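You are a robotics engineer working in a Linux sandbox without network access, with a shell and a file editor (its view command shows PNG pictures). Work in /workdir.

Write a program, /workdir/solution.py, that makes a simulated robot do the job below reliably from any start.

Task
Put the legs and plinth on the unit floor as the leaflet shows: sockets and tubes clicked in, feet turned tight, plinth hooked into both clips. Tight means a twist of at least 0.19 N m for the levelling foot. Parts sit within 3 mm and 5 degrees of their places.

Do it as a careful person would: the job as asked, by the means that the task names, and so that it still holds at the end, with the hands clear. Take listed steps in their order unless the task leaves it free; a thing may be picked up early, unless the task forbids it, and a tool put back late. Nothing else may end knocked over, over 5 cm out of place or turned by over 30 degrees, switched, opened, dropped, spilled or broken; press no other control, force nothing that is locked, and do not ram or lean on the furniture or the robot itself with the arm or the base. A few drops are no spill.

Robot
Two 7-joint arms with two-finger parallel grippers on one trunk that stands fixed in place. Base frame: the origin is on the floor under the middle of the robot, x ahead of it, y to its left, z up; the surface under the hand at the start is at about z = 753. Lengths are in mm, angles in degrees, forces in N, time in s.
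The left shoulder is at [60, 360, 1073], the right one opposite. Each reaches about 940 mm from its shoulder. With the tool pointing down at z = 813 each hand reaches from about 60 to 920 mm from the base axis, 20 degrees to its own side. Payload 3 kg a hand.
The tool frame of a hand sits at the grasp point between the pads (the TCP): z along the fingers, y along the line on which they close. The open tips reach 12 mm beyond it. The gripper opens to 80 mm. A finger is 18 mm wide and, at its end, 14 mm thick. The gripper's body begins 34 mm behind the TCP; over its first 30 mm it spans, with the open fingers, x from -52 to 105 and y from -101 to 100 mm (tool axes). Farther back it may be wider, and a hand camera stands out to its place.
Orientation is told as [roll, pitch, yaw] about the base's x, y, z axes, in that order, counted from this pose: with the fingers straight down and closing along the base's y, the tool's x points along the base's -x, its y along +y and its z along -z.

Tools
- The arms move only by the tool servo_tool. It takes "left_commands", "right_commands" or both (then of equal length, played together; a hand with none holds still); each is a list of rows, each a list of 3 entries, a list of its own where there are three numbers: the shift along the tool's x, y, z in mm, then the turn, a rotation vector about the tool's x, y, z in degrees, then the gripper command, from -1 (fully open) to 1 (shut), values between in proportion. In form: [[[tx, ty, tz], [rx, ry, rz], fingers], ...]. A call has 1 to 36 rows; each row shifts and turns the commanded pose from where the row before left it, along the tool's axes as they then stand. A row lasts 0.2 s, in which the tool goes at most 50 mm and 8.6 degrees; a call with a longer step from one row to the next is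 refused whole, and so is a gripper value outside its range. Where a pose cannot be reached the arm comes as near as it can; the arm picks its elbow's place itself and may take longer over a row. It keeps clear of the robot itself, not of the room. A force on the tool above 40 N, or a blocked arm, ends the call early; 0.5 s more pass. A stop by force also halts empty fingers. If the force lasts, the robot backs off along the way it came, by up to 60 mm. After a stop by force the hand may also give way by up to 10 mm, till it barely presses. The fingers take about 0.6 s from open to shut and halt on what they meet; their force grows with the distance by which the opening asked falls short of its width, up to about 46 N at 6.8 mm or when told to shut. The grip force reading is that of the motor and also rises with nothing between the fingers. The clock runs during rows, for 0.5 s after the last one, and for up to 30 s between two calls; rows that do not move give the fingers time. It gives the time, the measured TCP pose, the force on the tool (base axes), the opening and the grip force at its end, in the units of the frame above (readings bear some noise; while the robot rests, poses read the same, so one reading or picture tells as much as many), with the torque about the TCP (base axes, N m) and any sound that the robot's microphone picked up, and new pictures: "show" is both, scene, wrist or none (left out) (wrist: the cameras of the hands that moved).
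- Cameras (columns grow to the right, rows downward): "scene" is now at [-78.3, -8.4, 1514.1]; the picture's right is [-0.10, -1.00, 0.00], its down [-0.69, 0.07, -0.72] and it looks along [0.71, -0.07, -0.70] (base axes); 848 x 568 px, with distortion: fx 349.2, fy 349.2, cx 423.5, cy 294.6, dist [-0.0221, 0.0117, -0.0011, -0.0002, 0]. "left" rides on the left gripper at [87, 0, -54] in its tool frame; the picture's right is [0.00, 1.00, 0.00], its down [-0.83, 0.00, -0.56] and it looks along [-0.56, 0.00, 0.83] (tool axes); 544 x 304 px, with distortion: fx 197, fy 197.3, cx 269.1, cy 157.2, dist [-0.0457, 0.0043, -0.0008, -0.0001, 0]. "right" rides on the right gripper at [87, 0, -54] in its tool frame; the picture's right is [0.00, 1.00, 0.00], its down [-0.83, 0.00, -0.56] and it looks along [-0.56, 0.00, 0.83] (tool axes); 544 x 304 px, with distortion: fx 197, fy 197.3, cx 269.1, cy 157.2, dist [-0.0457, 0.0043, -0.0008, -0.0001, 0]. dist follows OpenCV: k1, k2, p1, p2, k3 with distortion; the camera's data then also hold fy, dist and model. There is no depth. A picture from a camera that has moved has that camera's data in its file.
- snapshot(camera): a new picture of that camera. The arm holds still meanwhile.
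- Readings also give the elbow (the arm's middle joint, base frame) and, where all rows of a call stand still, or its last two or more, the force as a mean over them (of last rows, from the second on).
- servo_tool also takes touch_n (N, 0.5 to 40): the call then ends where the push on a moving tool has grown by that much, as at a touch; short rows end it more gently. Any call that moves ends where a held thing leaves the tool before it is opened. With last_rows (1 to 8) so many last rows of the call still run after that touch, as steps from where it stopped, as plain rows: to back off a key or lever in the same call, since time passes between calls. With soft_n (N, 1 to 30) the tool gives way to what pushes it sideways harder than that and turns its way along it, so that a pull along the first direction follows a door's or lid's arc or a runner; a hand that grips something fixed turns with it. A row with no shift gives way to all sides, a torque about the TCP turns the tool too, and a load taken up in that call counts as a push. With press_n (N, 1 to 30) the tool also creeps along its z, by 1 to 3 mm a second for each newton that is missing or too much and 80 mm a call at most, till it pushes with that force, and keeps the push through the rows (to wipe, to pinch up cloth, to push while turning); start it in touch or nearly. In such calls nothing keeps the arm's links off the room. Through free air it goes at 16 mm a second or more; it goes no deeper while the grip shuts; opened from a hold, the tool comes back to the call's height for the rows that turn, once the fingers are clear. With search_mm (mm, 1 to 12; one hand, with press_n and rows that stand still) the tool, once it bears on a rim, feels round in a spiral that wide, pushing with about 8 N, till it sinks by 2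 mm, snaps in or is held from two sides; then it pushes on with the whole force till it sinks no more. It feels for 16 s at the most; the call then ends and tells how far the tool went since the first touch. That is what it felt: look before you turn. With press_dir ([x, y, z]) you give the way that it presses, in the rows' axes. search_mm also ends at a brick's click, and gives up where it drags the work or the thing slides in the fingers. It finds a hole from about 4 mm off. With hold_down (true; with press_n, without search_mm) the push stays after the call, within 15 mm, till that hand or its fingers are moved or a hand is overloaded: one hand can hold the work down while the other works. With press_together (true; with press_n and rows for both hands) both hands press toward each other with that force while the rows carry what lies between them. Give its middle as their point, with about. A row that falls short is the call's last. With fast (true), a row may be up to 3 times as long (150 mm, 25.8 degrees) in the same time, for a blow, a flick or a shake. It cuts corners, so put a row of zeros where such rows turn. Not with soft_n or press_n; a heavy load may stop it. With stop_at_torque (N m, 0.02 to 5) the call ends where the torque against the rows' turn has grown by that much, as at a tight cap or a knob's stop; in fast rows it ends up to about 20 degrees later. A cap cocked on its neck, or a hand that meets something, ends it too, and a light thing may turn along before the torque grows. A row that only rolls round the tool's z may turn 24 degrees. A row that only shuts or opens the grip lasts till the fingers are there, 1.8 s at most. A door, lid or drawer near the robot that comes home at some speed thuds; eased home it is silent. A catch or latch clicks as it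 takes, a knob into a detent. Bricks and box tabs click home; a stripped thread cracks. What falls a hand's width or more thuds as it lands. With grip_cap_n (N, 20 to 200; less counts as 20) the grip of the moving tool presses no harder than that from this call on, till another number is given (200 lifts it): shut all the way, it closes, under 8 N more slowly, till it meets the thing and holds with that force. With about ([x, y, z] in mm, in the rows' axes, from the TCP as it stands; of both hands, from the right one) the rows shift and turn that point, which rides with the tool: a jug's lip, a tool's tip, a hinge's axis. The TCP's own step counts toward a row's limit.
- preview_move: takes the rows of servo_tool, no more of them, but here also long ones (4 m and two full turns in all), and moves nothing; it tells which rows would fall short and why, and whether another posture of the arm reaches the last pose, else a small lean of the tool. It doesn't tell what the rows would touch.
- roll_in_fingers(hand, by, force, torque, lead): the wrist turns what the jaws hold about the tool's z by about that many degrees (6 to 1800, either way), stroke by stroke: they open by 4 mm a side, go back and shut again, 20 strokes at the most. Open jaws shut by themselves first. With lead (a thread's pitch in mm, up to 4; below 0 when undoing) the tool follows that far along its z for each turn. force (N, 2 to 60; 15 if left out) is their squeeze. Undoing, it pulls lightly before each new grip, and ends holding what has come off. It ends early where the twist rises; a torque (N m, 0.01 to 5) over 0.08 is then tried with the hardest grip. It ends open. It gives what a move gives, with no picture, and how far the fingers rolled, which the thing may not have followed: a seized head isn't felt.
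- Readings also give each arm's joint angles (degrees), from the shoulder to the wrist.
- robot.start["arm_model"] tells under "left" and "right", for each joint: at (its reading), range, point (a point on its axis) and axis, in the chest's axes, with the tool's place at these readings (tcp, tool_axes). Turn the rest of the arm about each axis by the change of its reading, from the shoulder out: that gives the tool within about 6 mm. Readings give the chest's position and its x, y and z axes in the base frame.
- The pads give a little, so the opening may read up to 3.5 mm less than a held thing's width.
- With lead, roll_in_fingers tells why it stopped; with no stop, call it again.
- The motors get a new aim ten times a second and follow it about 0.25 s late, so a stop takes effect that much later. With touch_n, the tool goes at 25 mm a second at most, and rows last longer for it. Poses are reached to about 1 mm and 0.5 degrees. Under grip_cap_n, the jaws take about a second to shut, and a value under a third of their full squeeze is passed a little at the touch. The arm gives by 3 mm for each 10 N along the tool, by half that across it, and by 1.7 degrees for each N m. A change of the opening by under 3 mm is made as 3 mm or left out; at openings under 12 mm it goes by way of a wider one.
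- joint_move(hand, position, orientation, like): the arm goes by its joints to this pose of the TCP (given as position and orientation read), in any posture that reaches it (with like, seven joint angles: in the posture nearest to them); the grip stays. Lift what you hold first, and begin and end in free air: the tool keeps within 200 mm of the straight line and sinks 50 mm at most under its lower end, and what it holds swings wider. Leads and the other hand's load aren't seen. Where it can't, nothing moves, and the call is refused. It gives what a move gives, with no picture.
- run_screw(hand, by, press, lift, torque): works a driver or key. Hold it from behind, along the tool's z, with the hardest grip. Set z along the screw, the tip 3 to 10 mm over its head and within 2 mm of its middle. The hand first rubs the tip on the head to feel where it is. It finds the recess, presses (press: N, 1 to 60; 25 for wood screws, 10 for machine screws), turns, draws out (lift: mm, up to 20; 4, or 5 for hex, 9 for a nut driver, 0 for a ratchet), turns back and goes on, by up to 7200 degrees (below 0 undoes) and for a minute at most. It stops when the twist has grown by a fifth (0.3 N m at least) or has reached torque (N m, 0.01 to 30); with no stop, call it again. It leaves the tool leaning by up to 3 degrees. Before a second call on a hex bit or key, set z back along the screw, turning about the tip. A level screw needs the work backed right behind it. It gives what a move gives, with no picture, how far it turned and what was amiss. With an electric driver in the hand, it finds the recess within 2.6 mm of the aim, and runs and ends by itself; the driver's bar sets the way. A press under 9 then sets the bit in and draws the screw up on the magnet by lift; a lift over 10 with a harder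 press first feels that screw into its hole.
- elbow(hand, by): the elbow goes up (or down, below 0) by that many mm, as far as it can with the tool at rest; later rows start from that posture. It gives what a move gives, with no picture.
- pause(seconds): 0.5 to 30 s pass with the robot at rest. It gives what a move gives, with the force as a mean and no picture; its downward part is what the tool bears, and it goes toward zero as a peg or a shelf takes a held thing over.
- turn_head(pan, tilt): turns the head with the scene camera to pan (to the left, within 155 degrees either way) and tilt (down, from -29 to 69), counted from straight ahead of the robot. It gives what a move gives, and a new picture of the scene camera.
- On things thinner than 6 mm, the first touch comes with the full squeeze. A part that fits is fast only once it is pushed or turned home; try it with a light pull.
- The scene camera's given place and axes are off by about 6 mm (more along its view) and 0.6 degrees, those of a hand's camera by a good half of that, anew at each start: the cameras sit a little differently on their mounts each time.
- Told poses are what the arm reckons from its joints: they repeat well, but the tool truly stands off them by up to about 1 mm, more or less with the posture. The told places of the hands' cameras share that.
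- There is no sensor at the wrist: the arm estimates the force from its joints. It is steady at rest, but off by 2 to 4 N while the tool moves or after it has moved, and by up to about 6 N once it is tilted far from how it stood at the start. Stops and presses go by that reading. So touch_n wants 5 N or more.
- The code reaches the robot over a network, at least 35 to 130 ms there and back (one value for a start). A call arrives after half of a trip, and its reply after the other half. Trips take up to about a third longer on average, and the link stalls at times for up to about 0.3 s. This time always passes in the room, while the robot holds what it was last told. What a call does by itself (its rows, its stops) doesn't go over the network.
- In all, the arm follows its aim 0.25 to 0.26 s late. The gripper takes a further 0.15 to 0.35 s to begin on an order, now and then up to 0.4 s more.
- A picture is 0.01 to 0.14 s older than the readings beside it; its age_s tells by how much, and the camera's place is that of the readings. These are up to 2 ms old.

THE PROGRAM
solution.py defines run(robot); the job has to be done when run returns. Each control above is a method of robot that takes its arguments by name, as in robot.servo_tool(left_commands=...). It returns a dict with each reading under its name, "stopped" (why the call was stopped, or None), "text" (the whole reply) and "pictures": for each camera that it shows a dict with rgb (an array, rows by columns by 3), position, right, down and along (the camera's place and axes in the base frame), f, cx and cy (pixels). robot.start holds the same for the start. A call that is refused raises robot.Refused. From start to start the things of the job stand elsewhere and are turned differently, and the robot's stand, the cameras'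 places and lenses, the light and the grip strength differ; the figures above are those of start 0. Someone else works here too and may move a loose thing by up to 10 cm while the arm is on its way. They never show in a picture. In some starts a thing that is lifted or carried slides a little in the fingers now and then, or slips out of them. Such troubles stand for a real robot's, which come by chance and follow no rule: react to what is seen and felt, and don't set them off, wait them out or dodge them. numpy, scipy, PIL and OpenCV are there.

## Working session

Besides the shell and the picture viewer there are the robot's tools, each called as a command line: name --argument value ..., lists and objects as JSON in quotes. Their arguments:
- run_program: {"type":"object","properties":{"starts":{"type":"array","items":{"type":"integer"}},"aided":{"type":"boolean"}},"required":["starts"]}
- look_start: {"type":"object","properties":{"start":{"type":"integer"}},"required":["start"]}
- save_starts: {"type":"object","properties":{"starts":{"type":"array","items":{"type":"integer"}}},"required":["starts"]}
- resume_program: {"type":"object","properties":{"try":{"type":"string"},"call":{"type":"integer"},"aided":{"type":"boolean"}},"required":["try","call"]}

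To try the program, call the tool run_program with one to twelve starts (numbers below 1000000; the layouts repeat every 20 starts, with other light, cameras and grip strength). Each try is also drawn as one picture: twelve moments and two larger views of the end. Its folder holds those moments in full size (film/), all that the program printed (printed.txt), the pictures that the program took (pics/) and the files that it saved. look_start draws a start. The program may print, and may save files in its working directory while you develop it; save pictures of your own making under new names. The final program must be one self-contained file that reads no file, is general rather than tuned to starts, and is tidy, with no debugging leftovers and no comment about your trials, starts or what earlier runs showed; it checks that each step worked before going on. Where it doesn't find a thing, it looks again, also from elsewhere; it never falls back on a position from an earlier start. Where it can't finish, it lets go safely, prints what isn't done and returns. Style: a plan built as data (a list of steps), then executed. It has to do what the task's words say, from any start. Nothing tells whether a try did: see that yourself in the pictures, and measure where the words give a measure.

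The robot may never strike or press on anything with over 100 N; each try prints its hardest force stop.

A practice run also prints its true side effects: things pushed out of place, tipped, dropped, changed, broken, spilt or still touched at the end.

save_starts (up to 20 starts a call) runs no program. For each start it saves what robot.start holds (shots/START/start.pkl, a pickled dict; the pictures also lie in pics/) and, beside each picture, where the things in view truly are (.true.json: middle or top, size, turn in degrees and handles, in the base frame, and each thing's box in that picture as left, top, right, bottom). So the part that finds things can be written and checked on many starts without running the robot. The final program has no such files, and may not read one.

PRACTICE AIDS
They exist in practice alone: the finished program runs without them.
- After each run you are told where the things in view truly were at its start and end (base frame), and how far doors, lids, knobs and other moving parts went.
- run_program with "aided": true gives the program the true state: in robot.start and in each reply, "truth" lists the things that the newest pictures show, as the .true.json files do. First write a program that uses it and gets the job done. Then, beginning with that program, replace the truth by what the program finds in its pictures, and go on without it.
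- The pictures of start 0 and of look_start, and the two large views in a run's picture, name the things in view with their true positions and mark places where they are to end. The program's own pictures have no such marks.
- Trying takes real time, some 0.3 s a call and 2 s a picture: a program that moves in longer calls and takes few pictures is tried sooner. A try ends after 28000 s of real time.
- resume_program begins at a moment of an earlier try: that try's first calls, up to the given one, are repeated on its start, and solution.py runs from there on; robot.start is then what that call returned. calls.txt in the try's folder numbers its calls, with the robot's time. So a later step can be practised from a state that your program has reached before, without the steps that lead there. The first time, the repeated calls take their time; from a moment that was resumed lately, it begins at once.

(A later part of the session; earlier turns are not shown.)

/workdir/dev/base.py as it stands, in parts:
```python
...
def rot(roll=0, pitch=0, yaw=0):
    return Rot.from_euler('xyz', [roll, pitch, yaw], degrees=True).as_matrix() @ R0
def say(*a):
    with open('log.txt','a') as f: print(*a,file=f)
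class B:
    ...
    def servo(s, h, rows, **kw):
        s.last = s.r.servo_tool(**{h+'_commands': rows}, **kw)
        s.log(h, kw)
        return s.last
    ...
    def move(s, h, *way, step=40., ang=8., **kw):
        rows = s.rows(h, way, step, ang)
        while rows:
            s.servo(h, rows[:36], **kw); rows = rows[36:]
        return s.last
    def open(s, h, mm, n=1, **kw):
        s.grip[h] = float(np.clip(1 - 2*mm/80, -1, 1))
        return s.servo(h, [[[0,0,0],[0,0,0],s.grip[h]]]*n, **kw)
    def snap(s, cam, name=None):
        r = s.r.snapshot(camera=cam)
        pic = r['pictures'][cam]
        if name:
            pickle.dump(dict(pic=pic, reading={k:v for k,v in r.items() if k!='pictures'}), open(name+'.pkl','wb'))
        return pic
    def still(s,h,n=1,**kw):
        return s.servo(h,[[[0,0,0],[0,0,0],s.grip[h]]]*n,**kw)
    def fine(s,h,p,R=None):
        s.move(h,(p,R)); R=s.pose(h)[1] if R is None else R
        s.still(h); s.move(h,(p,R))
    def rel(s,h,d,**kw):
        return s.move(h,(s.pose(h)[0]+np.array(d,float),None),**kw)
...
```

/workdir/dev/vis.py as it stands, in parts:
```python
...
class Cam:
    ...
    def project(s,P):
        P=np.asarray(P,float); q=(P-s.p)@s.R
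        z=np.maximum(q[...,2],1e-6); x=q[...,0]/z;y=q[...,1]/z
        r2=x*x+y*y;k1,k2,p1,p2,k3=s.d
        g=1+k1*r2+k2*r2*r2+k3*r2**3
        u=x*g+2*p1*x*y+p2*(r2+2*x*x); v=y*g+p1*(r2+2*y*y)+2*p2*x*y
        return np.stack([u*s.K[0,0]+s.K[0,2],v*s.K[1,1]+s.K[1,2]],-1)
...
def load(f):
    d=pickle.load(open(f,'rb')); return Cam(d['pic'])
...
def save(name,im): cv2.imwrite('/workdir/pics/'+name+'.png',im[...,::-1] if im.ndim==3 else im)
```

```bash
cd /workdir/runs/006*; sed 's/stop=None//; s/, /,/g; s/{} //' log.txt | cut -c1-420
```

```text
t=311.8 left ('roll_in_fingers',{'by': 360,'force': 15,'torque': 0.25,'lead': 2.0}) p=[620.7,38.3,856.6] o=[-0.9,0.4,-88.5] F=[0.4,-1.2,-0.7] M=[-0.19,-0.11,-0.06] op=68.8 gf=0.0  ['fingers rolled: 360.0','strokes: 4']
27.910362243652344 ['stopped','text','time','chest position','chest axes','head pan,tilt','fingers rolled','strokes','truth','pictures']
[('leg tube',[620.0,38.0,801.0],-99.0),('levelling foot',[620.0,38.0,835.0],-86.0),('leg socket',[620.0,38.0,765.0],-99.0)]
t=346.1 left ('roll_in_fingers',{'by': 360,'force': 15,'torque': 0.25,'lead': 2.0}) p=[621.3,38.1,857.2] o=[-1.6,0.3,-88.6] F=[-0.9,-1.3,-1.2] M=[-0.22,-0.09,-0.03] op=68.8 gf=0.1  ['fingers rolled: 360.0','strokes: 4']
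29.80741047859192 ['stopped','text','time','chest position','chest axes','head pan,tilt','fingers rolled','strokes','truth','pictures']
[('leg tube',[621.0,38.0,802.0],-97.0),('levelling foot',[621.0,38.0,836.0],-86.0),('leg socket',[620.0,38.0,766.0],-98.0)]
t=380.5 left ('roll_in_fingers',{'by': 360,'force': 15,'torque': 0.25,'lead': 2.0}) p=[622.8,38.6,857.2] o=[-2.1,0.1,-87.9] F=[-2.2,-1.2,-1.7] M=[-0.17,-0.39,0.03] op=68.8 gf=0.0  ['fingers rolled: 360.0','strokes: 4']
28.936402797698975 ['stopped','text','time','chest position','chest axes','head pan,tilt','fingers rolled','strokes','truth','pictures']
[('leg tube',[621.0,37.0,802.0],-96.0),('levelling foot',[622.0,37.0,836.0],-84.0),('leg socket',[620.0,38.0,766.0],-96.0)]
t=382.4 left p=[622.8,38.7,857.2] o=[-2.1,0.1,-87.9] F=[-2.3,-1.2,-1.6] M=[-0.18,-0.39,0.02] op=53.3 gf=45.8  []
t=383.2 left p=[622.7,38.5,857.2] o=[-2.0,0.1,-90.7] F=[-1.2,-0.9,-2.5] M=[-0.15,-0.25,0.01] op=53.3 gf=45.7  []
t=384.2 left p=[622.7,38.6,857.2] o=[-2.0,0.1,-90.7] F=[-1.1,-1.0,-2.5] M=[-0.16,-0.24,-0.04] op=53.3 gf=46.0  []
[('leg tube',[621.0,37.0,802.0],-99.0),('levelling foot',[622.0,37.0,836.0],-87.0),('leg socket',[620.0,38.0,766.0],-99.0)]
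t=385.1 left p=[622.9,38.9,857.2] o=[-2.1,-0.1,-93.7] F=[-1.3,-1.8,-1.9] M=[0.04,-0.14,0.05] op=53.3 gf=46.1  []
t=386.1 left p=[622.8,38.8,857.2] o=[-2.0,-0.1,-93.8] F=[-1.0,-1.5,-2.0] M=[0.07,-0.17,0.0] op=53.3 gf=45.7  []
[('leg tube',[621.0,37.0,802.0],-102.0),('levelling foot',[622.0,37.0,836.0],-90.0),('leg socket',[620.0,38.0,766.0],-102.0)]
t=387.0 left p=[622.8,38.7,857.2] o=[-2.0,-0.1,-97.0] F=[-1.6,-1.8,-1.1] M=[-0.18,-0.22,0.07] op=53.3 gf=46.4  []
t=388.0 left p=[622.8,38.7,857.2] o=[-2.0,-0.1,-97.1] F=[-1.7,-1.7,-1.1] M=[-0.17,-0.24,0.03] op=53.3 gf=46.0  []
[('leg tube',[621.0,37.0,802.0],-105.0),('levelling foot',[622.0,37.0,836.0],-94.0),('leg socket',[620.0,38.0,766.0],-105.0)]
t=388.9 left p=[622.8,38.8,857.2] o=[-2.0,-0.2,-100.1] F=[-1.8,-1.7,-1.6] M=[0.0,-0.12,0.22] op=53.3 gf=46.2  []
t=389.9 left p=[622.8,38.8,857.2] o=[-2.0,-0.3,-100.1] F=[-1.7,-1.7,-1.6] M=[0.01,-0.13,0.19] op=53.3 gf=45.9  []
[('leg tube',[621.0,37.0,802.0],-108.0),('levelling foot',[622.0,37.0,836.0],-97.0),('leg socket',[620.0,38.0,766.0],-108.0)]
t=390.9 left p=[622.8,39.0,857.1] o=[-1.9,-0.4,-102.9] F=[-2.0,-0.6,-1.1] M=[-0.05,-0.16,0.22] op=53.3 gf=46.0  []
t=391.9 left p=[622.8,38.7,857.1] o=[-2.0,-0.3,-103.0] F=[-1.9,-0.2,-1.1] M=[-0.04,-0.15,0.16] op=53.3 gf=45.9  []
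[('leg tube',[621.0,37.0,802.0],-111.0),('levelling foot',[622.0,37.0,836.0],-99.0),('leg socket',[620.0,38.0,766.0],-111.0)]
t=392.8 left p=[622.9,39.1,857.1] o=[-1.9,-0.6,-105.8] F=[-1.8,-0.3,-0.9] M=[0.1,-0.2,0.06] op=53.3 gf=45.9  []
t=393.8 left p=[622.9,39.0,857.1] o=[-1.9,-0.6,-105.8] F=[-1.7,-0.2,-1.3] M=[0.1,-0.21,0.04] op=53.3 gf=45.8  []
[('leg tube',[621.0,38.0,802.0],-114.0),('levelling foot',[622.0,37.0,836.0],-102.0),('leg socket',[620.0,38.0,766.0],-114.0)]
t=395.1 left p=[622.8,38.7,857.2] o=[-1.9,-0.6,-106.3] F=[-1.4,-0.8,-1.2] M=[-0.1,-0.2,0.05] op=70.4 gf=0.0  []
t=396.1 left p=[622.4,39.0,937.3] o=[-1.9,-0.6,-106.3] F=[-0.4,-0.9,-2.7] M=[-0.26,-0.07,-0.09] op=70.4 gf=0.1  []
```

```bash
cd /workdir/runs/005_start0; python3 - <<'EOF'
import pickle
for n in 's1 s2 s3r s4r s5r s6r s7r t1 t2l t3l t4l t5l t6l f2r f3r f4r f5r0 f5r1 f5r2'.split():
    r=pickle.load(open(n+'.pkl','rb'))['reading']
    print(n,r['time'],[(t['name'][-6:],t['centre'],t['yaw'],t['tilt']) for t in r['truth'] if abs(t['centre'][1]-38)<20])
print(r['truth'][0])
EOF
grep -o "heard[^']*" log.txt;  python3 - <<'EOF'
import sys; sys.path.insert(0,'/workdir/dev')
from vis import *
ims=[]
for n in 's3r s6r s7r f2r f4r f5r0 f5r2'.split():
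    c=load(f'/workdir/runs/005_start0/{n}.pkl')
    xs=np.arange(580,660,1/3.); zs=np.arange(900,745,-1/3.)
    Z,X=np.meshgrid(zs,xs,indexing='ij')
    uv=c.project(np.stack([X,np.full_like(X,38),Z],-1)).astype(np.float32)
    o=cv2.remap(c.rgb,uv[...,0],uv[...,1],cv2.INTER_CUBIC); o=(255*(o/255.)**0.6).astype(np.uint8)
    for z in range(750,900,10): cv2.line(o,(0,(900-z)*3),(8,(900-z)*3),(0,0,255)); cv2.putText(o,str(z),(9,(900-z)*3+4),0,0.35,(0,0,255))
    ims.append(o)
save('m1',np.hstack(ims))
EOF
```

```text
heard: snap
heard: snapTraceback (most recent call last):
  File "<stdin>", line 4, in <module>
KeyError: 'time'
```

View /workdir/pics/m1.png

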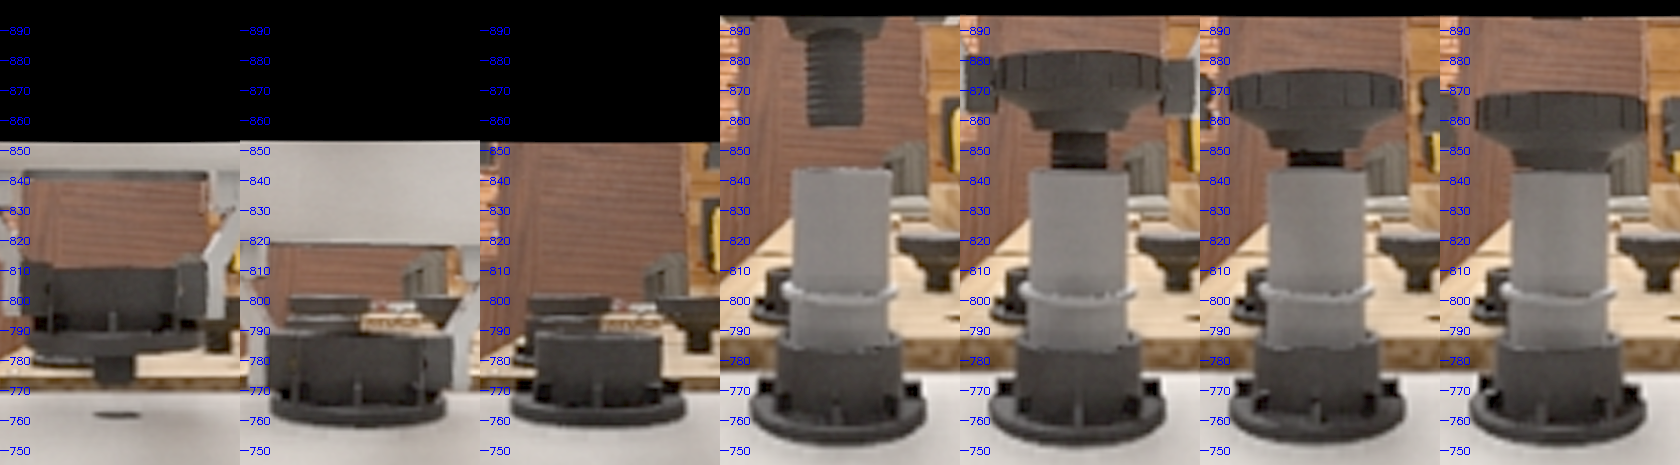

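```bash
cd /workdir/runs/005_start0; python3 - <<'EOF'
import pickle
for n in 's1 s2 s3r s4r s5r s6r s7r t1 t2l t3l t4l t5l t6l f2r f3r f4r f5r0 f5r1 f5r2'.split():
    r=pickle.load(open(n+'.pkl','rb'))['reading']
    print(n,[(t['name'][-6:],t['centre'],t['yaw'],t['tilt']) for t in r['truth'] if abs(t['centre'][1]-38)<20])
print(r.keys(), r['text'])
EOF
```

```text
s1 []
s2 []
s3r [('socket', [619.0, 38.0, 787.0], -90.0, 1)]
s4r [('socket', [620.0, 38.0, 776.0], -90.0, 1)]
s5r [('socket', [620.0, 38.0, 770.0], -91.0, 1)]
s6r [('socket', [620.0, 38.0, 765.0], -91.0, 1)]
s7r [('socket', [620.0, 38.0, 765.0], -91.0, 1)]
t1 [('socket', [620.0, 38.0, 765.0], -91.0, 1)]
t2l [('g tube', [622.0, 37.0, 832.0], -90.0, 1), ('socket', [620.0, 38.0, 765.0], -91.0, 1)]
t3l [('g tube', [622.0, 37.0, 828.0], -90.0, 2), ('socket', [620.0, 38.0, 765.0], -91.0, 1)]
t4l [('g tube', [620.0, 36.0, 802.0], -91.0, 3), ('socket', [620.0, 38.0, 766.0], -91.0, 1)]
t5l [('g tube', [621.0, 37.0, 802.0], -91.0, 2), ('socket', [620.0, 38.0, 766.0], -91.0, 1)]
t6l [('g tube', [621.0, 37.0, 802.0], -91.0, 1), ('socket', [620.0, 38.0, 766.0], -91.0, 1)]
f2r [('g tube', [621.0, 37.0, 802.0], -91.0, 1), ('g foot', [619.0, 38.0, 879.0], -90.0, 1), ('socket', [620.0, 38.0, 766.0], -91.0, 1)]
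f3r [('g tube', [620.0, 38.0, 802.0], -91.0, 0), ('g foot', [619.0, 38.0, 849.0], -90.0, 1), ('socket', [620.0, 38.0, 766.0], -91.0, 0)]
f4r [('g tube', [620.0, 37.0, 802.0], -90.0, 1), ('g foot', [620.0, 36.0, 848.0], -88.0, 1), ('socket', [620.0, 38.0, 766.0], -90.0, 1)]
f5r0 [('g tube', [620.0, 38.0, 802.0], -91.0, 0), ('g foot', [619.0, 38.0, 842.0], -89.0, 0), ('socket', [620.0, 38.0, 766.0], -91.0, 0)]
f5r1 [('g tube', [620.0, 38.0, 802.0], -107.0, 0), ('g foot', [620.0, 38.0, 836.0], -89.0, 0), ('socket', [620.0, 38.0, 766.0], -108.0, 0)]
f5r2 [('g tube', [620.0, 38.0, 801.0], -101.0, 1), ('g foot', [621.0, 38.0, 835.0], -87.0, 1), ('socket', [620.0, 38.0, 765.0], -101.0, 1)]
dict_keys(['stopped', 'text', 'taken', 'truth']) taken
```

```bash
cd /workdir/runs/005_start0; grep -n -E " (27.8|28.9|26.1) s" calls.txt; cd /workdir/dev; cat >> base.py <<'EOF'
    def tr(s,cam,f=lambda t:abs(t['centre'][1]-38)<20):
        say('   ',[(t['name'][-6:],t['centre'],t['yaw'],t['tilt']) for t in s.r.snapshot(camera=cam).get('truth',[]) if f(t)])
EOF
cat > e4.py <<'EOF'
def run(robot):
    b = B(robot); L,R='left','right'; b.grip[L]=1
    b.rel(L,[0,0,7],step=2); b.still(L,2); b.tr(R)
    for sg in (1,-1):
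        b.servo(L,[[[0,0,0],[0,0,3*sg],1]]*5); b.still(L,2); b.tr(R)
    b.servo(L,[[[0,0,0],[0,0,2],1]]*10,press_n=25); b.still(L,2); b.tr(R)
    b.servo(L,[[[0,0,0],[0,0,-2],1]]*10,press_n=25); b.still(L,2); b.tr(R)
    for i in range(7):
        b.rel(L,[0,0,3],step=2); b.still(L,2); b.tr(R)
EOF
cat base.py e4.py > ../solution.py
```

```text
23:23 26.1 s servo_tool
25:25 27.8 s servo_tool
26:26 28.9 s servo_tool
27:27 28.9 s snapshot
```

resume_program --try "005_start0" --call 26 --aided true

```text
start 0: the program ran to its end; ended at 59 s after 36 calls; force stops 0; side effects: lg socket1 is still touched; picture: runs/007_start0/film.png
truly, at the start (base frame, mm): plinth clip middle [699.0, -390.0, 766.0], turned -103.0 degrees; plinth clip middle [797.0, -378.0, 766.0], turned -102.0 degrees; plinth board middle [725.0, -451.0, 807.0], turned -180.0 degrees; leg socket middle [600.0, 202.0, 765.0], turned -90.0 degrees; leg tube middle [600.0, -300.0, 785.0], turned -90.0 degrees; levelling foot middle [600.0, 292.0, 769.0], turned -90.0 degrees; leg socket middle [685.0, 202.0, 765.0], turned -90.0 degrees; leg tube middle [685.0, -300.0, 785.0], turned -90.0 degrees; levelling foot middle [685.0, 292.0, 769.0], turned -90.0 degrees; leg socket middle [770.0, 202.0, 765.0], turned -90.0 degrees; leg tube middle [770.0, -300.0, 785.0], turned -90.0 degrees; levelling foot middle [770.0, 292.0, 769.0], turned -90.0 degrees; leg socket middle [855.0, 202.0, 765.0], turned -90.0 degrees; leg tube middle [855.0, -300.0, 785.0], turned -90.0 degrees; levelling foot middle [855.0, 292.0, 769.0], turned -90.0 degrees
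truly, at the end (base frame, mm): plinth clip middle [699.0, -390.0, 766.0], turned -103.0 degrees; plinth clip middle [797.0, -378.0, 766.0], turned -102.0 degrees; plinth board middle [725.0, -451.0, 807.0], turned -180.0 degrees; leg socket middle [600.0, 202.0, 765.0], turned -90.0 degrees; leg tube middle [600.0, -300.0, 785.0], turned -90.0 degrees; levelling foot middle [600.0, 292.0, 769.0], turned -90.0 degrees; leg socket middle [620.0, 38.0, 765.0], turned -91.0 degrees; leg tube middle [685.0, -300.0, 785.0], turned -90.0 degrees; levelling foot middle [685.0, 292.0, 769.0], turned -90.0 degrees; leg socket middle [770.0, 202.0, 765.0], turned -90.0 degrees; leg tube middle [770.0, -300.0, 785.0], turned -90.0 degrees; levelling foot middle [770.0, 292.0, 769.0], turned -90.0 degrees; leg socket middle [855.0, 202.0, 765.0], turned -90.0 degrees; leg tube middle [855.0, -300.0, 785.0], turned -90.0 degrees; levelling foot middle [855.0, 292.0, 769.0], turned -90.0 degrees; leaflet middle [1034.0, -88.0, 873.0], turned -88.0 degrees
```

```bash
cd /workdir/runs/007*; sed 's/stop=None//; s/, /,/g; s/{} //' log.txt | cut -c1-420
```

```text
t=30.3 left p=[620.6,38.8,779.4] o=[0.7,0.2,90.0] F=[-1.6,1.6,10.8] M=[-0.09,0.24,0.08] op=41.2 gf=46.2  []
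t=31.3 left p=[620.5,38.8,779.4] o=[0.7,0.2,90.0] F=[-1.8,1.7,11.0] M=[-0.07,0.25,0.09] op=41.2 gf=46.1  []
    [('socket',[620.0,38.0,765.0],-91.0,1)]
t=33.0 left p=[620.7,38.9,779.2] o=[0.5,0.5,75.3] F=[-5.6,1.9,9.2] M=[-0.38,-0.07,0.41] op=41.2 gf=45.9  []
t=34.0 left p=[620.7,38.9,779.2] o=[0.5,0.5,75.1] F=[-5.1,2.0,9.2] M=[-0.32,-0.04,0.31] op=41.2 gf=45.9  []
    [('socket',[620.0,38.0,765.0],-105.0,1)]
t=35.7 left p=[620.5,39.0,779.2] o=[0.6,0.4,89.6] F=[-5.2,1.2,7.3] M=[-0.3,-0.42,0.02] op=41.2 gf=45.8  []
t=36.8 left p=[620.5,39.0,779.2] o=[0.7,0.4,90.0] F=[-5.2,1.2,7.5] M=[-0.2,-0.11,0.2] op=41.2 gf=45.9  []
    [('socket',[620.0,38.0,765.0],-91.0,1)]
t=39.5 left {'press_n': 25} p=[620.7,39.0,778.9] o=[0.2,0.5,70.3] F=[-14.2,7.1,25.2] M=[-0.25,-0.6,0.47] op=41.2 gf=46.1  []
t=40.5 left p=[620.7,39.0,779.0] o=[0.2,0.4,70.0] F=[-13.5,6.1,24.2] M=[-0.22,-0.73,0.1] op=41.2 gf=45.8  []
    [('socket',[620.0,38.0,765.0],-110.0,0)]
t=43.2 left {'press_n': 25} p=[620.3,39.0,778.9] o=[0.2,0.5,89.6] F=[-8.6,7.3,24.6] M=[-0.46,0.7,-0.2] op=41.2 gf=46.5  []
t=44.2 left p=[620.3,39.0,778.9] o=[0.2,0.6,90.0] F=[-13.6,8.8,27.8] M=[-0.41,0.46,0.12] op=41.2 gf=46.0  []
    [('socket',[620.0,38.0,765.0],-91.0,0)]
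t=45.3 left p=[620.3,39.0,778.9] o=[0.2,0.6,90.0] F=[-4.5,4.4,17.0] M=[-0.2,0.01,0.14] op=41.2 gf=46.3  []
t=46.3 left p=[620.3,39.0,778.9] o=[0.2,0.3,90.0] F=[-7.7,6.4,17.7] M=[-0.42,-0.6,0.25] op=41.2 gf=46.0  []
    [('socket',[620.0,38.0,765.0],-91.0,0)]
t=47.4 left p=[620.3,39.0,779.0] o=[0.2,0.2,90.0] F=[-9.3,5.9,13.9] M=[-0.5,-0.8,-0.1] op=41.2 gf=46.1  []
t=48.4 left p=[620.3,39.0,779.0] o=[0.2,0.2,90.0] F=[-5.6,4.6,12.4] M=[-0.23,0.15,0.04] op=41.2 gf=45.8  []
    [('socket',[620.0,38.0,765.0],-91.0,0)]
t=49.5 left p=[620.3,39.0,779.0] o=[0.3,0.1,90.0] F=[-2.9,2.7,5.5] M=[-0.17,-0.14,-0.06] op=41.2 gf=46.3  []
t=50.5 left p=[620.3,39.0,779.0] o=[0.3,0.1,90.0] F=[-8.3,5.0,8.8] M=[-0.34,-0.95,0.03] op=41.2 gf=46.2  []
    [('socket',[620.0,38.0,765.0],-91.0,0)]
t=51.6 left p=[620.3,39.0,779.1] o=[0.4,0.1,90.0] F=[-1.8,1.9,-0.7] M=[-0.41,-0.68,-0.09] op=41.2 gf=46.3  []
t=52.6 left p=[620.3,39.0,779.1] o=[0.6,0.1,90.0] F=[1.0,0.5,-2.9] M=[-0.25,-0.38,-0.04] op=41.2 gf=45.6  []
    [('socket',[620.0,38.0,765.0],-91.0,0)]
t=53.7 left p=[620.4,39.0,779.2] o=[0.7,0.0,90.0] F=[0.9,-0.4,-8.4] M=[-0.28,-0.44,-0.02] op=41.2 gf=45.8  []
t=54.7 left p=[620.4,39.0,779.2] o=[0.8,0.0,90.0] F=[0.3,-0.3,-9.6] M=[-0.19,0.02,-0.06] op=41.2 gf=45.9  []
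    [('socket',[620.0,38.0,765.0],-91.0,1)]
t=55.8 left p=[620.4,39.0,779.3] o=[0.8,0.0,90.0] F=[2.2,-1.3,-17.4] M=[-0.24,-0.16,-0.04] op=41.2 gf=45.7  []
t=56.8 left p=[620.4,39.0,779.3] o=[0.8,0.0,90.0] F=[2.2,-1.4,-17.2] M=[-0.23,-0.19,-0.03] op=41.2 gf=45.5  []
    [('socket',[620.0,38.0,765.0],-91.0,1)]
t=57.9 left p=[620.4,39.0,779.4] o=[0.9,0.0,90.0] F=[4.8,-3.0,-23.6] M=[-0.26,-0.18,-0.04] op=41.2 gf=45.9  []
t=58.9 left p=[620.4,39.0,779.4] o=[0.9,0.0,90.0] F=[4.7,-2.8,-23.4] M=[-0.26,-0.18,-0.04] op=41.2 gf=45.9  []
    [('socket',[620.0,38.0,765.0],-91.0,0)]
```

```bash
cd /workdir/dev; cat > e4.py <<'EOF'
def run(robot):
    b = B(robot); L,R='left','right'
    def rel():
        T={t['name'][-4:]:t for t in robot.snapshot(camera='right').get('truth',[]) if abs(t['centre'][1]-38)<20}
        say('   foot-tube',(T['foot']['yaw']-T['tube']['yaw']+180)%360-180,'tube-sock',(T['tube']['yaw']-T['cket']['yaw']+180)%360-180,T['foot']['centre'],T['cket']['yaw'])
    b.grip[L]=-0.75
    b.move(L,([619.5,38.7,857],rot(0,0,-90)),([619.5,38.7,857],rot(0,0,0)),([619.5,38.7,857],rot(0,0,100)),ang=24)
    say('free')
    for i in range(3): b.servo(L,[[[0,0,0],[0,0,2],b.grip[L]]]*4,stop_at_torque=0.1)
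    b.open(L,0); rel()
    for tq in (0.1,0.15,0.2):
        b.servo(L,[[[0,0,0],[0,0,-1],1]]*1)
        b.servo(L,[[[0,0,0],[0,0,1.5],1]]*8,stop_at_torque=tq); rel()
    for pn in (10,20,30):
        b.still(L,6,press_n=pn)
        for tq in (0.2,0.3,0.4):
            b.servo(L,[[[0,0,0],[0,0,-1],1]]*1,press_n=pn)
            b.servo(L,[[[0,0,0],[0,0,1.5],1]]*8,stop_at_torque=tq,press_n=pn); rel()
    b.open(L,70); rel()
    b.rel(L,[0,0,60]); rel()
EOF
sed -i 's/\[x for x in l\[.text.\].split/[x[:90] for x in l["text"].split/; s/stop={l\[.stopped.\]} //' base.py; grep -n "extra" base.py
cat base.py e4.py > ../solution.py
```

```text
34:        extra = [x[:90] for x in l["text"].split('\n') if not x.startswith(('left_','right_','chest','head','time','pictures')) and 'joints allow' not in x]
35:        say(f"t={l['time']} {h} {tag} p={l[h+'_position']} o={l[h+'_orientation']} F={l[h+'_contact_force']} M={l[h+'_moment']} op={l[h+'_opening']} gf={l[h+'_gripper_force']} {extra}")
```

resume_program --try "005_start0" --call 90 --aided true

```text
start 0: the program ran to its end; ended at 325 s after 49 calls; force stops 0; side effects: none; picture: runs/008_start0/film.png
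truly, at the start (base frame, mm): plinth clip middle [699.0, -390.0, 766.0], turned -103.0 degrees; plinth clip middle [797.0, -378.0, 766.0], turned -102.0 degrees; plinth board middle [725.0, -451.0, 807.0], turned -180.0 degrees; leg socket middle [600.0, 202.0, 765.0], turned -90.0 degrees; leg tube middle [600.0, -300.0, 785.0], turned -90.0 degrees; levelling foot middle [600.0, 292.0, 769.0], turned -90.0 degrees; leg socket middle [685.0, 202.0, 765.0], turned -90.0 degrees; leg tube middle [685.0, -300.0, 785.0], turned -90.0 degrees; levelling foot middle [685.0, 292.0, 769.0], turned -90.0 degrees; leg socket middle [770.0, 202.0, 765.0], turned -90.0 degrees; leg tube middle [770.0, -300.0, 785.0], turned -90.0 degrees; levelling foot middle [770.0, 292.0, 769.0], turned -90.0 degrees; leg socket middle [855.0, 202.0, 765.0], turned -90.0 degrees; leg tube middle [855.0, -300.0, 785.0], turned -90.0 degrees; levelling foot middle [855.0, 292.0, 769.0], turned -90.0 degrees
truly, at the end (base frame, mm): plinth clip middle [699.0, -390.0, 766.0], turned -103.0 degrees; plinth clip middle [797.0, -378.0, 766.0], turned -102.0 degrees; plinth board middle [725.0, -451.0, 807.0], turned -180.0 degrees; leg socket middle [600.0, 202.0, 765.0], turned -90.0 degrees; leg tube middle [621.0, 38.0, 802.0], turned -121.0 degrees; levelling foot middle [621.0, 38.0, 835.0], turned -121.0 degrees; leg socket middle [620.0, 38.0, 765.0], turned -122.0 degrees; leg tube middle [685.0, -300.0, 785.0], turned -90.0 degrees; levelling foot middle [685.0, 292.0, 769.0], turned -90.0 degrees; leg socket middle [770.0, 202.0, 765.0], turned -90.0 degrees; leg tube middle [770.0, -300.0, 785.0], turned -90.0 degrees; levelling foot middle [770.0, 292.0, 769.0], turned -90.0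 degrees; leg socket middle [855.0, 202.0, 765.0], turned -90.0 degrees; leg tube middle [855.0, -300.0, 785.0], turned -90.0 degrees; levelling foot middle [855.0, 292.0, 769.0], turned -90.0 degrees; leaflet middle [1034.0, -88.0, 873.0], turned -88.0 degrees
```

```bash
cd /workdir/runs/008*; sed 's/stop=None//; s/, /,/g; s/{} //; s/op=.*gf=[0-9.]*//' log.txt | cut -c1-220
```

```text
t=281.4 left p=[619.9,38.5,857.1] o=[0.2,0.0,100.2] F=[-0.4,-3.9,-1.8] M=[0.13,-0.08,0.11]  []
free
t=282.8 left {'stop_at_torque': 0.1} p=[619.8,38.5,857.3] o=[0.2,0.1,91.8] F=[0.1,-2.5,-1.6] M=[0.0,-0.3,0.19]  []
t=284.2 left {'stop_at_torque': 0.1} p=[620.0,38.5,856.9] o=[0.2,0.0,83.8] F=[-1.4,-1.1,-0.5] M=[-0.05,-0.04,0.04]  []
t=285.3 left {'stop_at_torque': 0.1} p=[620.0,38.4,857.0] o=[0.2,0.0,81.6] F=[-1.4,-1.2,-0.5] M=[-0.27,-0.29,0.05]  ['stopped in row 3 (left hand): the torque grew by the amount asked; the commanded pose is n']
t=287.0 left p=[619.9,38.4,857.0] o=[0.3,0.0,81.6] F=[-1.5,-1.4,-0.5] M=[-0.17,-0.33,0.02]  []
   foot-tube 14.0 tube-sock 0.0 [620.0,38.0,835.0] -101.0
t=287.9 left p=[619.9,38.3,857.0] o=[0.3,0.0,82.3] F=[-1.8,-0.9,-0.6] M=[-0.1,-0.29,-0.16]  []
t=288.9 left {'stop_at_torque': 0.1} p=[619.9,38.4,856.9] o=[0.3,0.0,81.5] F=[-1.4,-1.8,-1.7] M=[-0.05,-0.14,-0.1]  ['stopped in row 3 (left hand): the torque grew by the amount asked; the commanded pose is n']
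   foot-tube 14.0 tube-sock 0.0 [620.0,38.0,835.0] -101.0
t=289.8 left p=[619.9,38.4,856.9] o=[0.3,0.0,82.3] F=[-1.8,-2.4,-1.5] M=[0.1,-0.34,0.01]  []
t=292.4 left {'stop_at_torque': 0.15} p=[620.1,38.5,856.9] o=[0.3,0.0,70.8] F=[0.2,-3.0,-0.4] M=[0.12,-0.01,0.29]  []
   foot-tube 13.0 tube-sock 0.0 [620.0,38.0,835.0] -111.0
t=293.3 left p=[620.1,38.4,856.9] o=[0.3,0.0,71.3] F=[0.3,-2.9,-0.3] M=[0.13,0.09,-0.18]  []
t=294.5 left {'stop_at_torque': 0.2} p=[620.1,38.4,856.9] o=[0.3,0.0,69.3] F=[0.2,-2.7,-0.5] M=[0.3,0.0,0.03]  ['stopped in row 3 (left hand): the torque grew by the amount asked; the commanded pose is n']
   foot-tube 14.0 tube-sock 0.0 [620.0,38.0,835.0] -113.0
t=296.4 left {'press_n': 10} p=[620.3,38.1,856.8] o=[0.4,-0.1,69.4] F=[-0.9,-1.7,8.8] M=[0.41,0.2,0.0]  []
t=297.2 left {'press_n': 10} p=[620.5,38.3,856.7] o=[0.6,-0.1,70.2] F=[-2.7,-1.5,10.9] M=[0.07,0.11,-0.13]  []
t=298.2 left {'stop_at_torque': 0.2,'press_n': 10} p=[620.2,38.4,856.7] o=[0.5,-0.1,69.4] F=[0.2,-1.8,0.6] M=[-0.03,-0.2,0.15]  ['stopped in row 3 (left hand): the torque grew by the amount asked; the commanded pose is n
   foot-tube 13.0 tube-sock 1.0 [620.0,38.0,835.0] -113.0
t=299.1 left {'press_n': 10} p=[620.3,38.3,856.7] o=[0.6,-0.1,70.1] F=[-1.7,-0.2,8.2] M=[-0.1,0.26,0.03]  []
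t=302.5 left {'stop_at_torque': 0.3,'press_n': 10} p=[620.5,38.4,856.6] o=[0.6,0.0,59.3] F=[-3.7,0.3,11.1] M=[0.15,0.07,0.25]  []
   foot-tube 7.0 tube-sock 0.0 [620.0,38.0,835.0] -116.0
t=303.4 left {'press_n': 10} p=[620.5,38.3,856.6] o=[0.6,0.0,59.4] F=[-3.8,0.6,11.1] M=[0.14,0.06,0.01]  []
t=306.3 left {'stop_at_torque': 0.4,'press_n': 10} p=[620.6,38.4,856.7] o=[0.7,0.0,51.2] F=[0.2,-1.2,-0.8] M=[-0.22,0.07,0.0]  ['stopped in row 7 (left hand): the torque grew by the amount asked; the commanded pose is n'
   foot-tube 7.0 tube-sock 0.0 [620.0,38.0,835.0] -124.0
t=308.2 left {'press_n': 20} p=[620.7,38.2,856.6] o=[0.7,0.0,51.2] F=[-7.0,3.3,19.4] M=[-0.05,0.28,-0.01]  []
t=309.0 left {'press_n': 20} p=[620.7,38.1,856.7] o=[0.7,0.0,51.7] F=[-7.4,3.2,21.3] M=[-0.04,0.3,-0.21]  []
t=310.1 left {'stop_at_torque': 0.2,'press_n': 20} p=[620.6,38.2,856.7] o=[0.7,0.0,50.9] F=[0.2,-1.1,-0.2] M=[-0.09,-0.02,0.0]  ['stopped in row 3 (left hand): the torque grew by the amount asked; the commanded pose is n
   foot-tube 5.0 tube-sock 1.0 [620.0,38.0,835.0] -124.0
t=311.0 left {'press_n': 20} p=[620.7,38.1,856.7] o=[0.7,0.0,51.6] F=[-3.9,1.2,11.4] M=[-0.05,0.02,-0.21]  []
t=312.1 left {'stop_at_torque': 0.3,'press_n': 20} p=[620.7,38.2,856.7] o=[0.8,0.0,50.7] F=[0.1,-1.1,-0.2] M=[0.11,0.03,0.13]  ['stopped in row 3 (left hand): the torque grew by the amount asked; the commanded pose is n'
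   foot-tube 5.0 tube-sock 0.0 [620.0,38.0,835.0] -123.0
t=313.0 left {'press_n': 20} p=[620.7,38.1,856.7] o=[0.8,0.0,51.4] F=[-3.7,1.3,11.7] M=[0.04,0.18,-0.19]  []
t=314.1 left {'stop_at_torque': 0.4,'press_n': 20} p=[620.7,38.1,856.7] o=[0.8,0.0,50.4] F=[-1.1,-0.9,2.2] M=[0.02,0.01,-0.03]  ['stopped in row 3 (left hand): the torque grew by the amount asked; the commanded pose is n
   foot-tube 3.0 tube-sock 1.0 [620.0,38.0,835.0] -122.0
t=316.0 left {'press_n': 30} p=[620.9,38.0,856.7] o=[0.8,0.0,50.4] F=[-11.1,5.3,30.6] M=[0.24,0.33,0.0]  []
t=316.8 left {'press_n': 30} p=[621.0,38.0,856.7] o=[0.9,0.0,50.9] F=[-11.2,5.5,30.6] M=[0.22,0.26,-0.16]  []
t=317.9 left {'stop_at_torque': 0.2,'press_n': 30} p=[621.0,38.0,856.7] o=[0.9,0.1,50.0] F=[-5.3,0.2,4.3] M=[-0.05,-0.3,-0.11]  ['stopped in row 3 (left hand): the torque grew by the amount asked; the commanded pose is n
   foot-tube 3.0 tube-sock 0.0 [621.0,38.0,835.0] -121.0
t=318.8 left {'press_n': 30} p=[621.2,37.5,856.7] o=[1.0,0.1,50.7] F=[-8.6,2.5,14.2] M=[0.01,-0.22,-0.28]  []
t=320.1 left {'stop_at_torque': 0.3,'press_n': 30} p=[621.5,37.6,856.7] o=[1.1,0.2,48.3] F=[-7.3,0.1,4.1] M=[-0.12,-0.34,-0.09]  ['stopped in row 4 (left hand): the torque grew by the amount asked; the commanded pose is 
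   foot-tube 1.0 tube-sock 0.0 [621.0,38.0,835.0] -121.0
t=321.0 left {'press_n': 30} p=[621.5,37.5,856.7] o=[1.1,0.2,48.7] F=[-7.3,1.9,14.0] M=[0.03,-0.22,-0.25]  []
t=322.2 left {'stop_at_torque': 0.4,'press_n': 30} p=[621.9,37.6,856.8] o=[1.3,0.3,47.8] F=[-7.3,0.6,4.3] M=[-0.23,-0.14,-0.02]  ['stopped in row 3 (left hand): the torque grew by the amount asked; the commanded pose is 
   foot-tube 0.0 tube-sock 1.0 [621.0,38.0,835.0] -122.0
t=323.9 left p=[621.9,37.7,856.8] o=[1.3,0.3,47.8] F=[-2.0,-0.4,-0.2] M=[-0.25,-0.22,0.1]  []
   foot-tube 0.0 tube-sock 1.0 [621.0,38.0,835.0] -122.0
t=325.0 left p=[621.4,37.7,915.9] o=[1.3,0.3,47.8] F=[-0.5,-1.8,-1.8] M=[-0.04,-0.15,0.12]  []
   foot-tube 0.0 tube-sock 1.0 [621.0,38.0,835.0] -122.0
```

```bash
cd /workdir/dev; cat > e4.py <<'EOF'
def run(robot):
    b = B(robot); L,R='left','right'
    b.log=lambda *a:None
    def rel():
        T={t['name'][-4:]:t for t in robot.snapshot(camera='right').get('truth',[]) if abs(t['centre'][1]-38)<20}
        return ((T['foot']['yaw']-T['tube']['yaw']+180)%360-180,T['cket']['yaw'],T['foot']['centre'])
    b.grip[L]=-0.75
    b.move(L,([619.5,38.7,857],rot(0,0,-90)),([619.5,38.7,857],rot(0,0,0)),([619.5,38.7,857],rot(0,0,100)),ang=24)
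    ms=[]
    for i in range(12):
        r=b.servo(L,[[[0,0,0],[0,0,2],b.grip[L]]]); ms.append(r['left_moment'][2])
    say('free',ms,np.mean(ms))
    b.open(L,0)
    for pn,n in ((0,10),(10,10),(20,10),(30,24)):
        kw=dict(press_n=pn) if pn else {}
        if pn: b.still(L,6,**kw)
        for i in range(n):
            r=b.servo(L,[[[0,0,0],[0,0,2],1]],**kw)
            say(pn,r['left_orientation'],r['left_contact_force'],r['left_moment'],rel() if i%2 else '',r.get('heard',''))
    b.open(L,70); say(rel())
    b.rel(L,[0,0,60])
EOF
cat base.py e4.py > ../solution.py
```

```text
(no output)
```

resume_program --try "005_start0" --call 90 --aided true

```text
start 0: the program ran to its end; ended at 348 s after 101 calls; force stops 0; side effects: none; picture: runs/009_start0/film.png
truly, at the start (base frame, mm): plinth clip middle [699.0, -390.0, 766.0], turned -103.0 degrees; plinth clip middle [797.0, -378.0, 766.0], turned -102.0 degrees; plinth board middle [725.0, -451.0, 807.0], turned -180.0 degrees; leg socket middle [600.0, 202.0, 765.0], turned -90.0 degrees; leg tube middle [600.0, -300.0, 785.0], turned -90.0 degrees; levelling foot middle [600.0, 292.0, 769.0], turned -90.0 degrees; leg socket middle [685.0, 202.0, 765.0], turned -90.0 degrees; leg tube middle [685.0, -300.0, 785.0], turned -90.0 degrees; levelling foot middle [685.0, 292.0, 769.0], turned -90.0 degrees; leg socket middle [770.0, 202.0, 765.0], turned -90.0 degrees; leg tube middle [770.0, -300.0, 785.0], turned -90.0 degrees; levelling foot middle [770.0, 292.0, 769.0], turned -90.0 degrees; leg socket middle [855.0, 202.0, 765.0], turned -90.0 degrees; leg tube middle [855.0, -300.0, 785.0], turned -90.0 degrees; levelling foot middle [855.0, 292.0, 769.0], turned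 -90.0 degrees
truly, at the end (base frame, mm): plinth clip middle [699.0, -390.0, 766.0], turned -103.0 degrees; plinth clip middle [797.0, -378.0, 766.0], turned -102.0 degrees; plinth board middle [725.0, -451.0, 807.0], turned -180.0 degrees; leg socket middle [600.0, 202.0, 765.0], turned -90.0 degrees; leg tube middle [620.0, 38.0, 801.0], turned 165.0 degrees; levelling foot middle [621.0, 38.0, 835.0], turned 166.0 degrees; leg socket middle [620.0, 38.0, 765.0], turned 165.0 degrees; leg tube middle [685.0, -300.0, 785.0], turned -90.0 degrees; levelling foot middle [685.0, 292.0, 769.0], turned -90.0 degrees; leg socket middle [770.0, 202.0, 765.0], turned -90.0 degrees; leg tube middle [770.0, -300.0, 785.0], turned -90.0 degrees; levelling foot middle [770.0, 292.0, 769.0], turned -90.0 degrees; leg socket middle [855.0, 202.0, 765.0], turned -90.0 degrees; leg tube middle [855.0, -300.0, 785.0], turned -90.0 degrees; levelling foot middle [855.0, 292.0, 769.0], turned -90.0 degrees; leaflet middle [1034.0, -88.0, 873.0], turned -88.0 degrees
```

```bash
cd /workdir/runs/009*; sed 's/stop=None//; s/, /,/g; s/{} //; s/op=.*gf=[0-9.]*//' log.txt | cut -c1-220
```

```text
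free [0.08,0.16,0.19,0.23,0.07,0.05,0.04,-0.06,-0.01,0.07,0.04,0.08] 0.07833333333333334
0 [0.2,0.0,74.3] [-0.6,-0.9,-1.0] [-0.22,-0.03,0.24]  
0 [0.2,0.0,72.1] [-0.3,-1.3,-1.2] [-0.07,-0.14,0.23] (14.0,-105.0,[620.0,38.0,835.0]) 
0 [0.2,0.0,70.3] [-0.5,-1.8,-0.3] [-0.22,-0.05,0.3]  
0 [0.2,0.0,68.2] [0.1,-2.3,-1.1] [0.01,-0.1,0.21] (13.0,-108.0,[620.0,38.0,835.0]) 
0 [0.2,0.0,66.3] [0.0,-2.3,-1.2] [-0.01,-0.03,0.2]  
0 [0.2,-0.1,64.1] [-0.3,-2.1,-1.1] [-0.04,-0.12,0.2] (14.0,-113.0,[620.0,38.0,835.0]) 
0 [0.2,-0.1,62.2] [0.1,-1.9,-1.8] [-0.12,-0.06,0.27]  
0 [0.2,0.0,60.3] [0.0,-2.0,-2.0] [-0.01,0.02,0.26] (13.0,-116.0,[620.0,38.0,835.0]) 
0 [0.2,0.0,58.2] [0.6,-1.9,-2.4] [-0.07,0.08,0.27]  
0 [0.2,-0.1,56.1] [0.6,-1.8,-2.7] [-0.01,0.06,0.23] (14.0,-121.0,[620.0,38.0,835.0]) 
10 [0.3,-0.1,54.3] [-2.1,-0.4,11.2] [0.37,0.41,-0.03]  
10 [0.5,-0.1,52.5] [-2.9,0.3,8.5] [0.16,0.24,0.24] (13.0,-123.0,[620.0,38.0,835.0]) 
10 [0.4,-0.2,50.6] [-4.0,0.6,10.4] [0.18,0.3,0.3]  
10 [0.4,0.0,48.3] [-4.2,0.1,8.6] [0.2,0.18,0.37] (9.0,-124.0,[620.0,38.0,835.0]) 
10 [0.2,-0.1,46.5] [2.2,-0.1,8.8] [0.41,0.63,0.39]  
10 [0.4,0.0,44.6] [-3.0,2.7,11.3] [0.0,0.29,0.26] (7.0,-125.0,[620.0,38.0,835.0]) 
10 [0.4,0.1,42.4] [-2.9,0.4,8.9] [0.2,0.29,0.28]  
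10 [0.5,0.0,40.5] [-4.9,0.9,11.6] [0.06,0.25,0.25] (5.0,-128.0,[620.0,38.0,835.0]) 
10 [0.3,0.0,38.3] [-0.6,-0.9,8.1] [0.27,0.23,0.25]  
10 [0.4,-0.1,36.5] [0.2,0.4,10.1] [0.08,0.3,0.37] (4.0,-131.0,[620.0,38.0,835.0]) 
20 [0.4,-0.2,34.6] [-3.5,2.2,20.1] [0.1,0.36,0.33]  
20 [0.3,-0.2,32.3] [-3.2,1.4,18.8] [0.18,0.48,0.31] (0.0,-132.0,[620.0,38.0,835.0]) 
20 [0.2,-0.2,30.5] [-3.6,0.1,19.2] [0.45,0.52,0.38]  
20 [0.2,-0.3,28.3] [-4.7,0.8,19.1] [0.37,0.06,0.24] (0.0,-135.0,[620.0,38.0,835.0]) 
20 [0.2,-0.2,26.7] [-5.9,2.7,20.8] [0.37,-0.27,0.48]  
20 [0.2,-0.3,24.4] [-5.5,2.8,19.0] [0.21,0.13,0.54] (1.0,-139.0,[620.0,38.0,835.0]) 
20 [0.3,-0.2,22.6] [-6.7,2.8,21.2] [0.19,0.05,0.5]  
20 [0.3,-0.3,20.8] [-7.3,2.7,19.5] [0.0,-0.26,0.39] (1.0,-143.0,[620.0,38.0,835.0]) 
20 [0.3,-0.3,18.7] [-7.6,3.1,20.8] [0.04,-0.03,0.48]  
20 [0.1,-0.3,16.7] [-5.8,3.7,19.2] [0.1,-0.13,0.48] (1.0,-147.0,[620.0,38.0,835.0]) 
30 [0.1,-0.5,14.8] [-11.0,4.7,31.5] [-0.03,0.01,0.5]  
30 [0.2,-0.4,13.1] [-10.6,5.8,29.6] [-0.14,-0.07,0.55] (0.0,-151.0,[621.0,38.0,835.0]) 
30 [0.2,-0.3,11.1] [-11.3,5.2,28.8] [-0.21,-0.19,0.41]  
30 [0.2,-0.2,9.1] [-11.8,5.7,30.6] [0.14,-0.12,0.62] (1.0,-155.0,[621.0,38.0,835.0]) 
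30 [0.2,-0.3,6.9] [-11.6,3.8,29.8] [0.1,-0.14,0.45]  
30 [0.1,-0.3,4.8] [-11.7,3.9,30.2] [0.08,-0.04,0.32] (1.0,-159.0,[621.0,38.0,835.0]) 
30 [0.1,-0.3,2.9] [-12.8,3.4,30.3] [0.09,-0.28,0.61]  
30 [0.1,-0.3,0.9] [-13.1,5.1,30.6] [0.13,-0.21,0.54] (1.0,-163.0,[621.0,38.0,835.0]) 
30 [0.1,-0.4,-1.1] [-11.6,4.3,30.1] [0.13,0.01,0.4]  
30 [0.0,-0.5,-3.2] [-11.3,4.6,30.7] [0.06,0.04,0.46] (1.0,-167.0,[621.0,38.0,835.0]) 
30 [0.0,-0.6,-5.4] [-7.5,2.9,28.2] [0.0,0.11,0.38]  
30 [0.0,-0.6,-7.3] [-10.9,3.6,30.7] [0.07,-0.09,0.46] (1.0,-171.0,[621.0,38.0,835.0]) 
30 [0.0,-0.8,-9.3] [-8.3,3.3,30.1] [0.01,-0.02,0.39]  
30 [0.0,-0.5,-11.1] [-10.7,4.4,29.7] [-0.02,-0.17,0.46] (1.0,-175.0,[621.0,38.0,835.0]) 
30 [-0.1,-0.7,-13.2] [-8.7,3.6,29.3] [0.1,-0.26,0.57]  
30 [-0.1,-0.5,-15.0] [-10.3,3.3,30.3] [-0.02,-0.17,0.52] (1.0,-179.0,[621.0,38.0,835.0]) 
30 [0.1,-0.6,-17.2] [-7.9,3.8,29.4] [-0.24,0.07,0.27]  
30 [0.0,-0.8,-19.2] [-7.5,5.2,30.3] [-0.14,0.17,0.49] (1.0,177.0,[621.0,38.0,835.0]) 
30 [-0.1,-0.8,-21.3] [-7.6,4.6,30.5] [-0.17,0.08,0.34]  
30 [-0.1,-0.8,-23.4] [-8.2,4.6,29.5] [-0.13,0.03,0.29] (1.0,173.0,[621.0,38.0,835.0]) 
30 [0.0,-0.4,-25.1] [-11.2,5.6,30.1] [-0.23,-0.21,0.62]  
30 [0.0,-0.6,-27.2] [-9.2,4.2,30.5] [-0.23,0.02,0.43] (1.0,169.0,[621.0,38.0,835.0]) 
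30 [0.1,-0.7,-29.3] [-8.4,3.5,29.1] [-0.27,-0.06,0.3]  
30 [0.1,-0.7,-31.3] [-8.9,4.2,31.1] [-0.27,-0.04,0.45] (1.0,165.0,[621.0,38.0,835.0]) 
(1.0,165.0,[621.0,38.0,835.0])
```

```bash
cd /workdir/dev; cat > e5.py <<'EOF'
def run(robot):
    b = B(robot); L,R='left','right'
    b.move(R,([600,-60,1000],rot(0,0,0)))
    b.move(L,([600,330,1000],rot(0,0,0)),([600,330,1000],rot(0,0,-90)),([600,250,1060],rot(0,-50,-90)))
    b.still(L); b.snap(L,'hand0')
    b.move(R,([600,-60,1000],rot(0,0,90))); b.still(R); b.snap(L,'hand1')
    b.move(R,([600,-60,1000],rot(0,0,45))); b.open(R,0); b.snap(L,'hand2'); b.snap(R,'closed'); b.open(R,80)
    b.move(L,([550,400,1050],rot(0,0,-60)))
    b.move(R,([760,-385,1000],rot(0,0,0)),([795,-385,840],rot(0,10,0))); b.still(R); b.snap(R,'clip0')
    b.move(R,([700,-385,900],rot(0,0,0)),([660,-385,835],rot(0,0,0))); b.still(R); b.snap(R,'clip1')
    b.move(R,([560,-400,900],rot(0,0,0)),([540,-430,850],rot(0,-20,0)),([535,-435,800],rot(0,-25,0))); b.still(R); b.snap(R,'hook0')
    b.move(R,([560,-400,920],rot(0,0,0)),([630,-430,900],rot(0,0,-90))); b.still(R); b.snap(R,'hook1')
    b.move(R,([695,-459.5,920],rot(0,0,0))); b.open(R,40)
    b.fine(R,[725.5,-460.5,880],rot()); b.snap(R,'top')
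    b.rel(R,[0,0,-34]); b.open(R,0); b.still(R,3); b.rel(R,[0,0,30]); b.still(R,3); b.rel(R,[0,0,-5]); b.still(R,3); b.tr(R,lambda t:'board' in t['name'])
    b.rel(R,[0,0,-25],touch_n=6); b.open(R,40); b.rel(R,[0,0,50])
    b.move(R,([670,-460.5,880],rot())); b.rel(R,[0,0,-34]); b.open(R,0); b.rel(R,[0,0,30]); b.still(R,3); b.tr(R,lambda t:'board' in t['name'])
    b.still(R,20); b.tr(R,lambda t:'board' in t['name'])
    b.rel(R,[0,0,-30],touch_n=6); b.open(R,40); b.rel(R,[0,0,50])
EOF
cat base.py e5.py > ../solution.py
```

```text
(no output)
```

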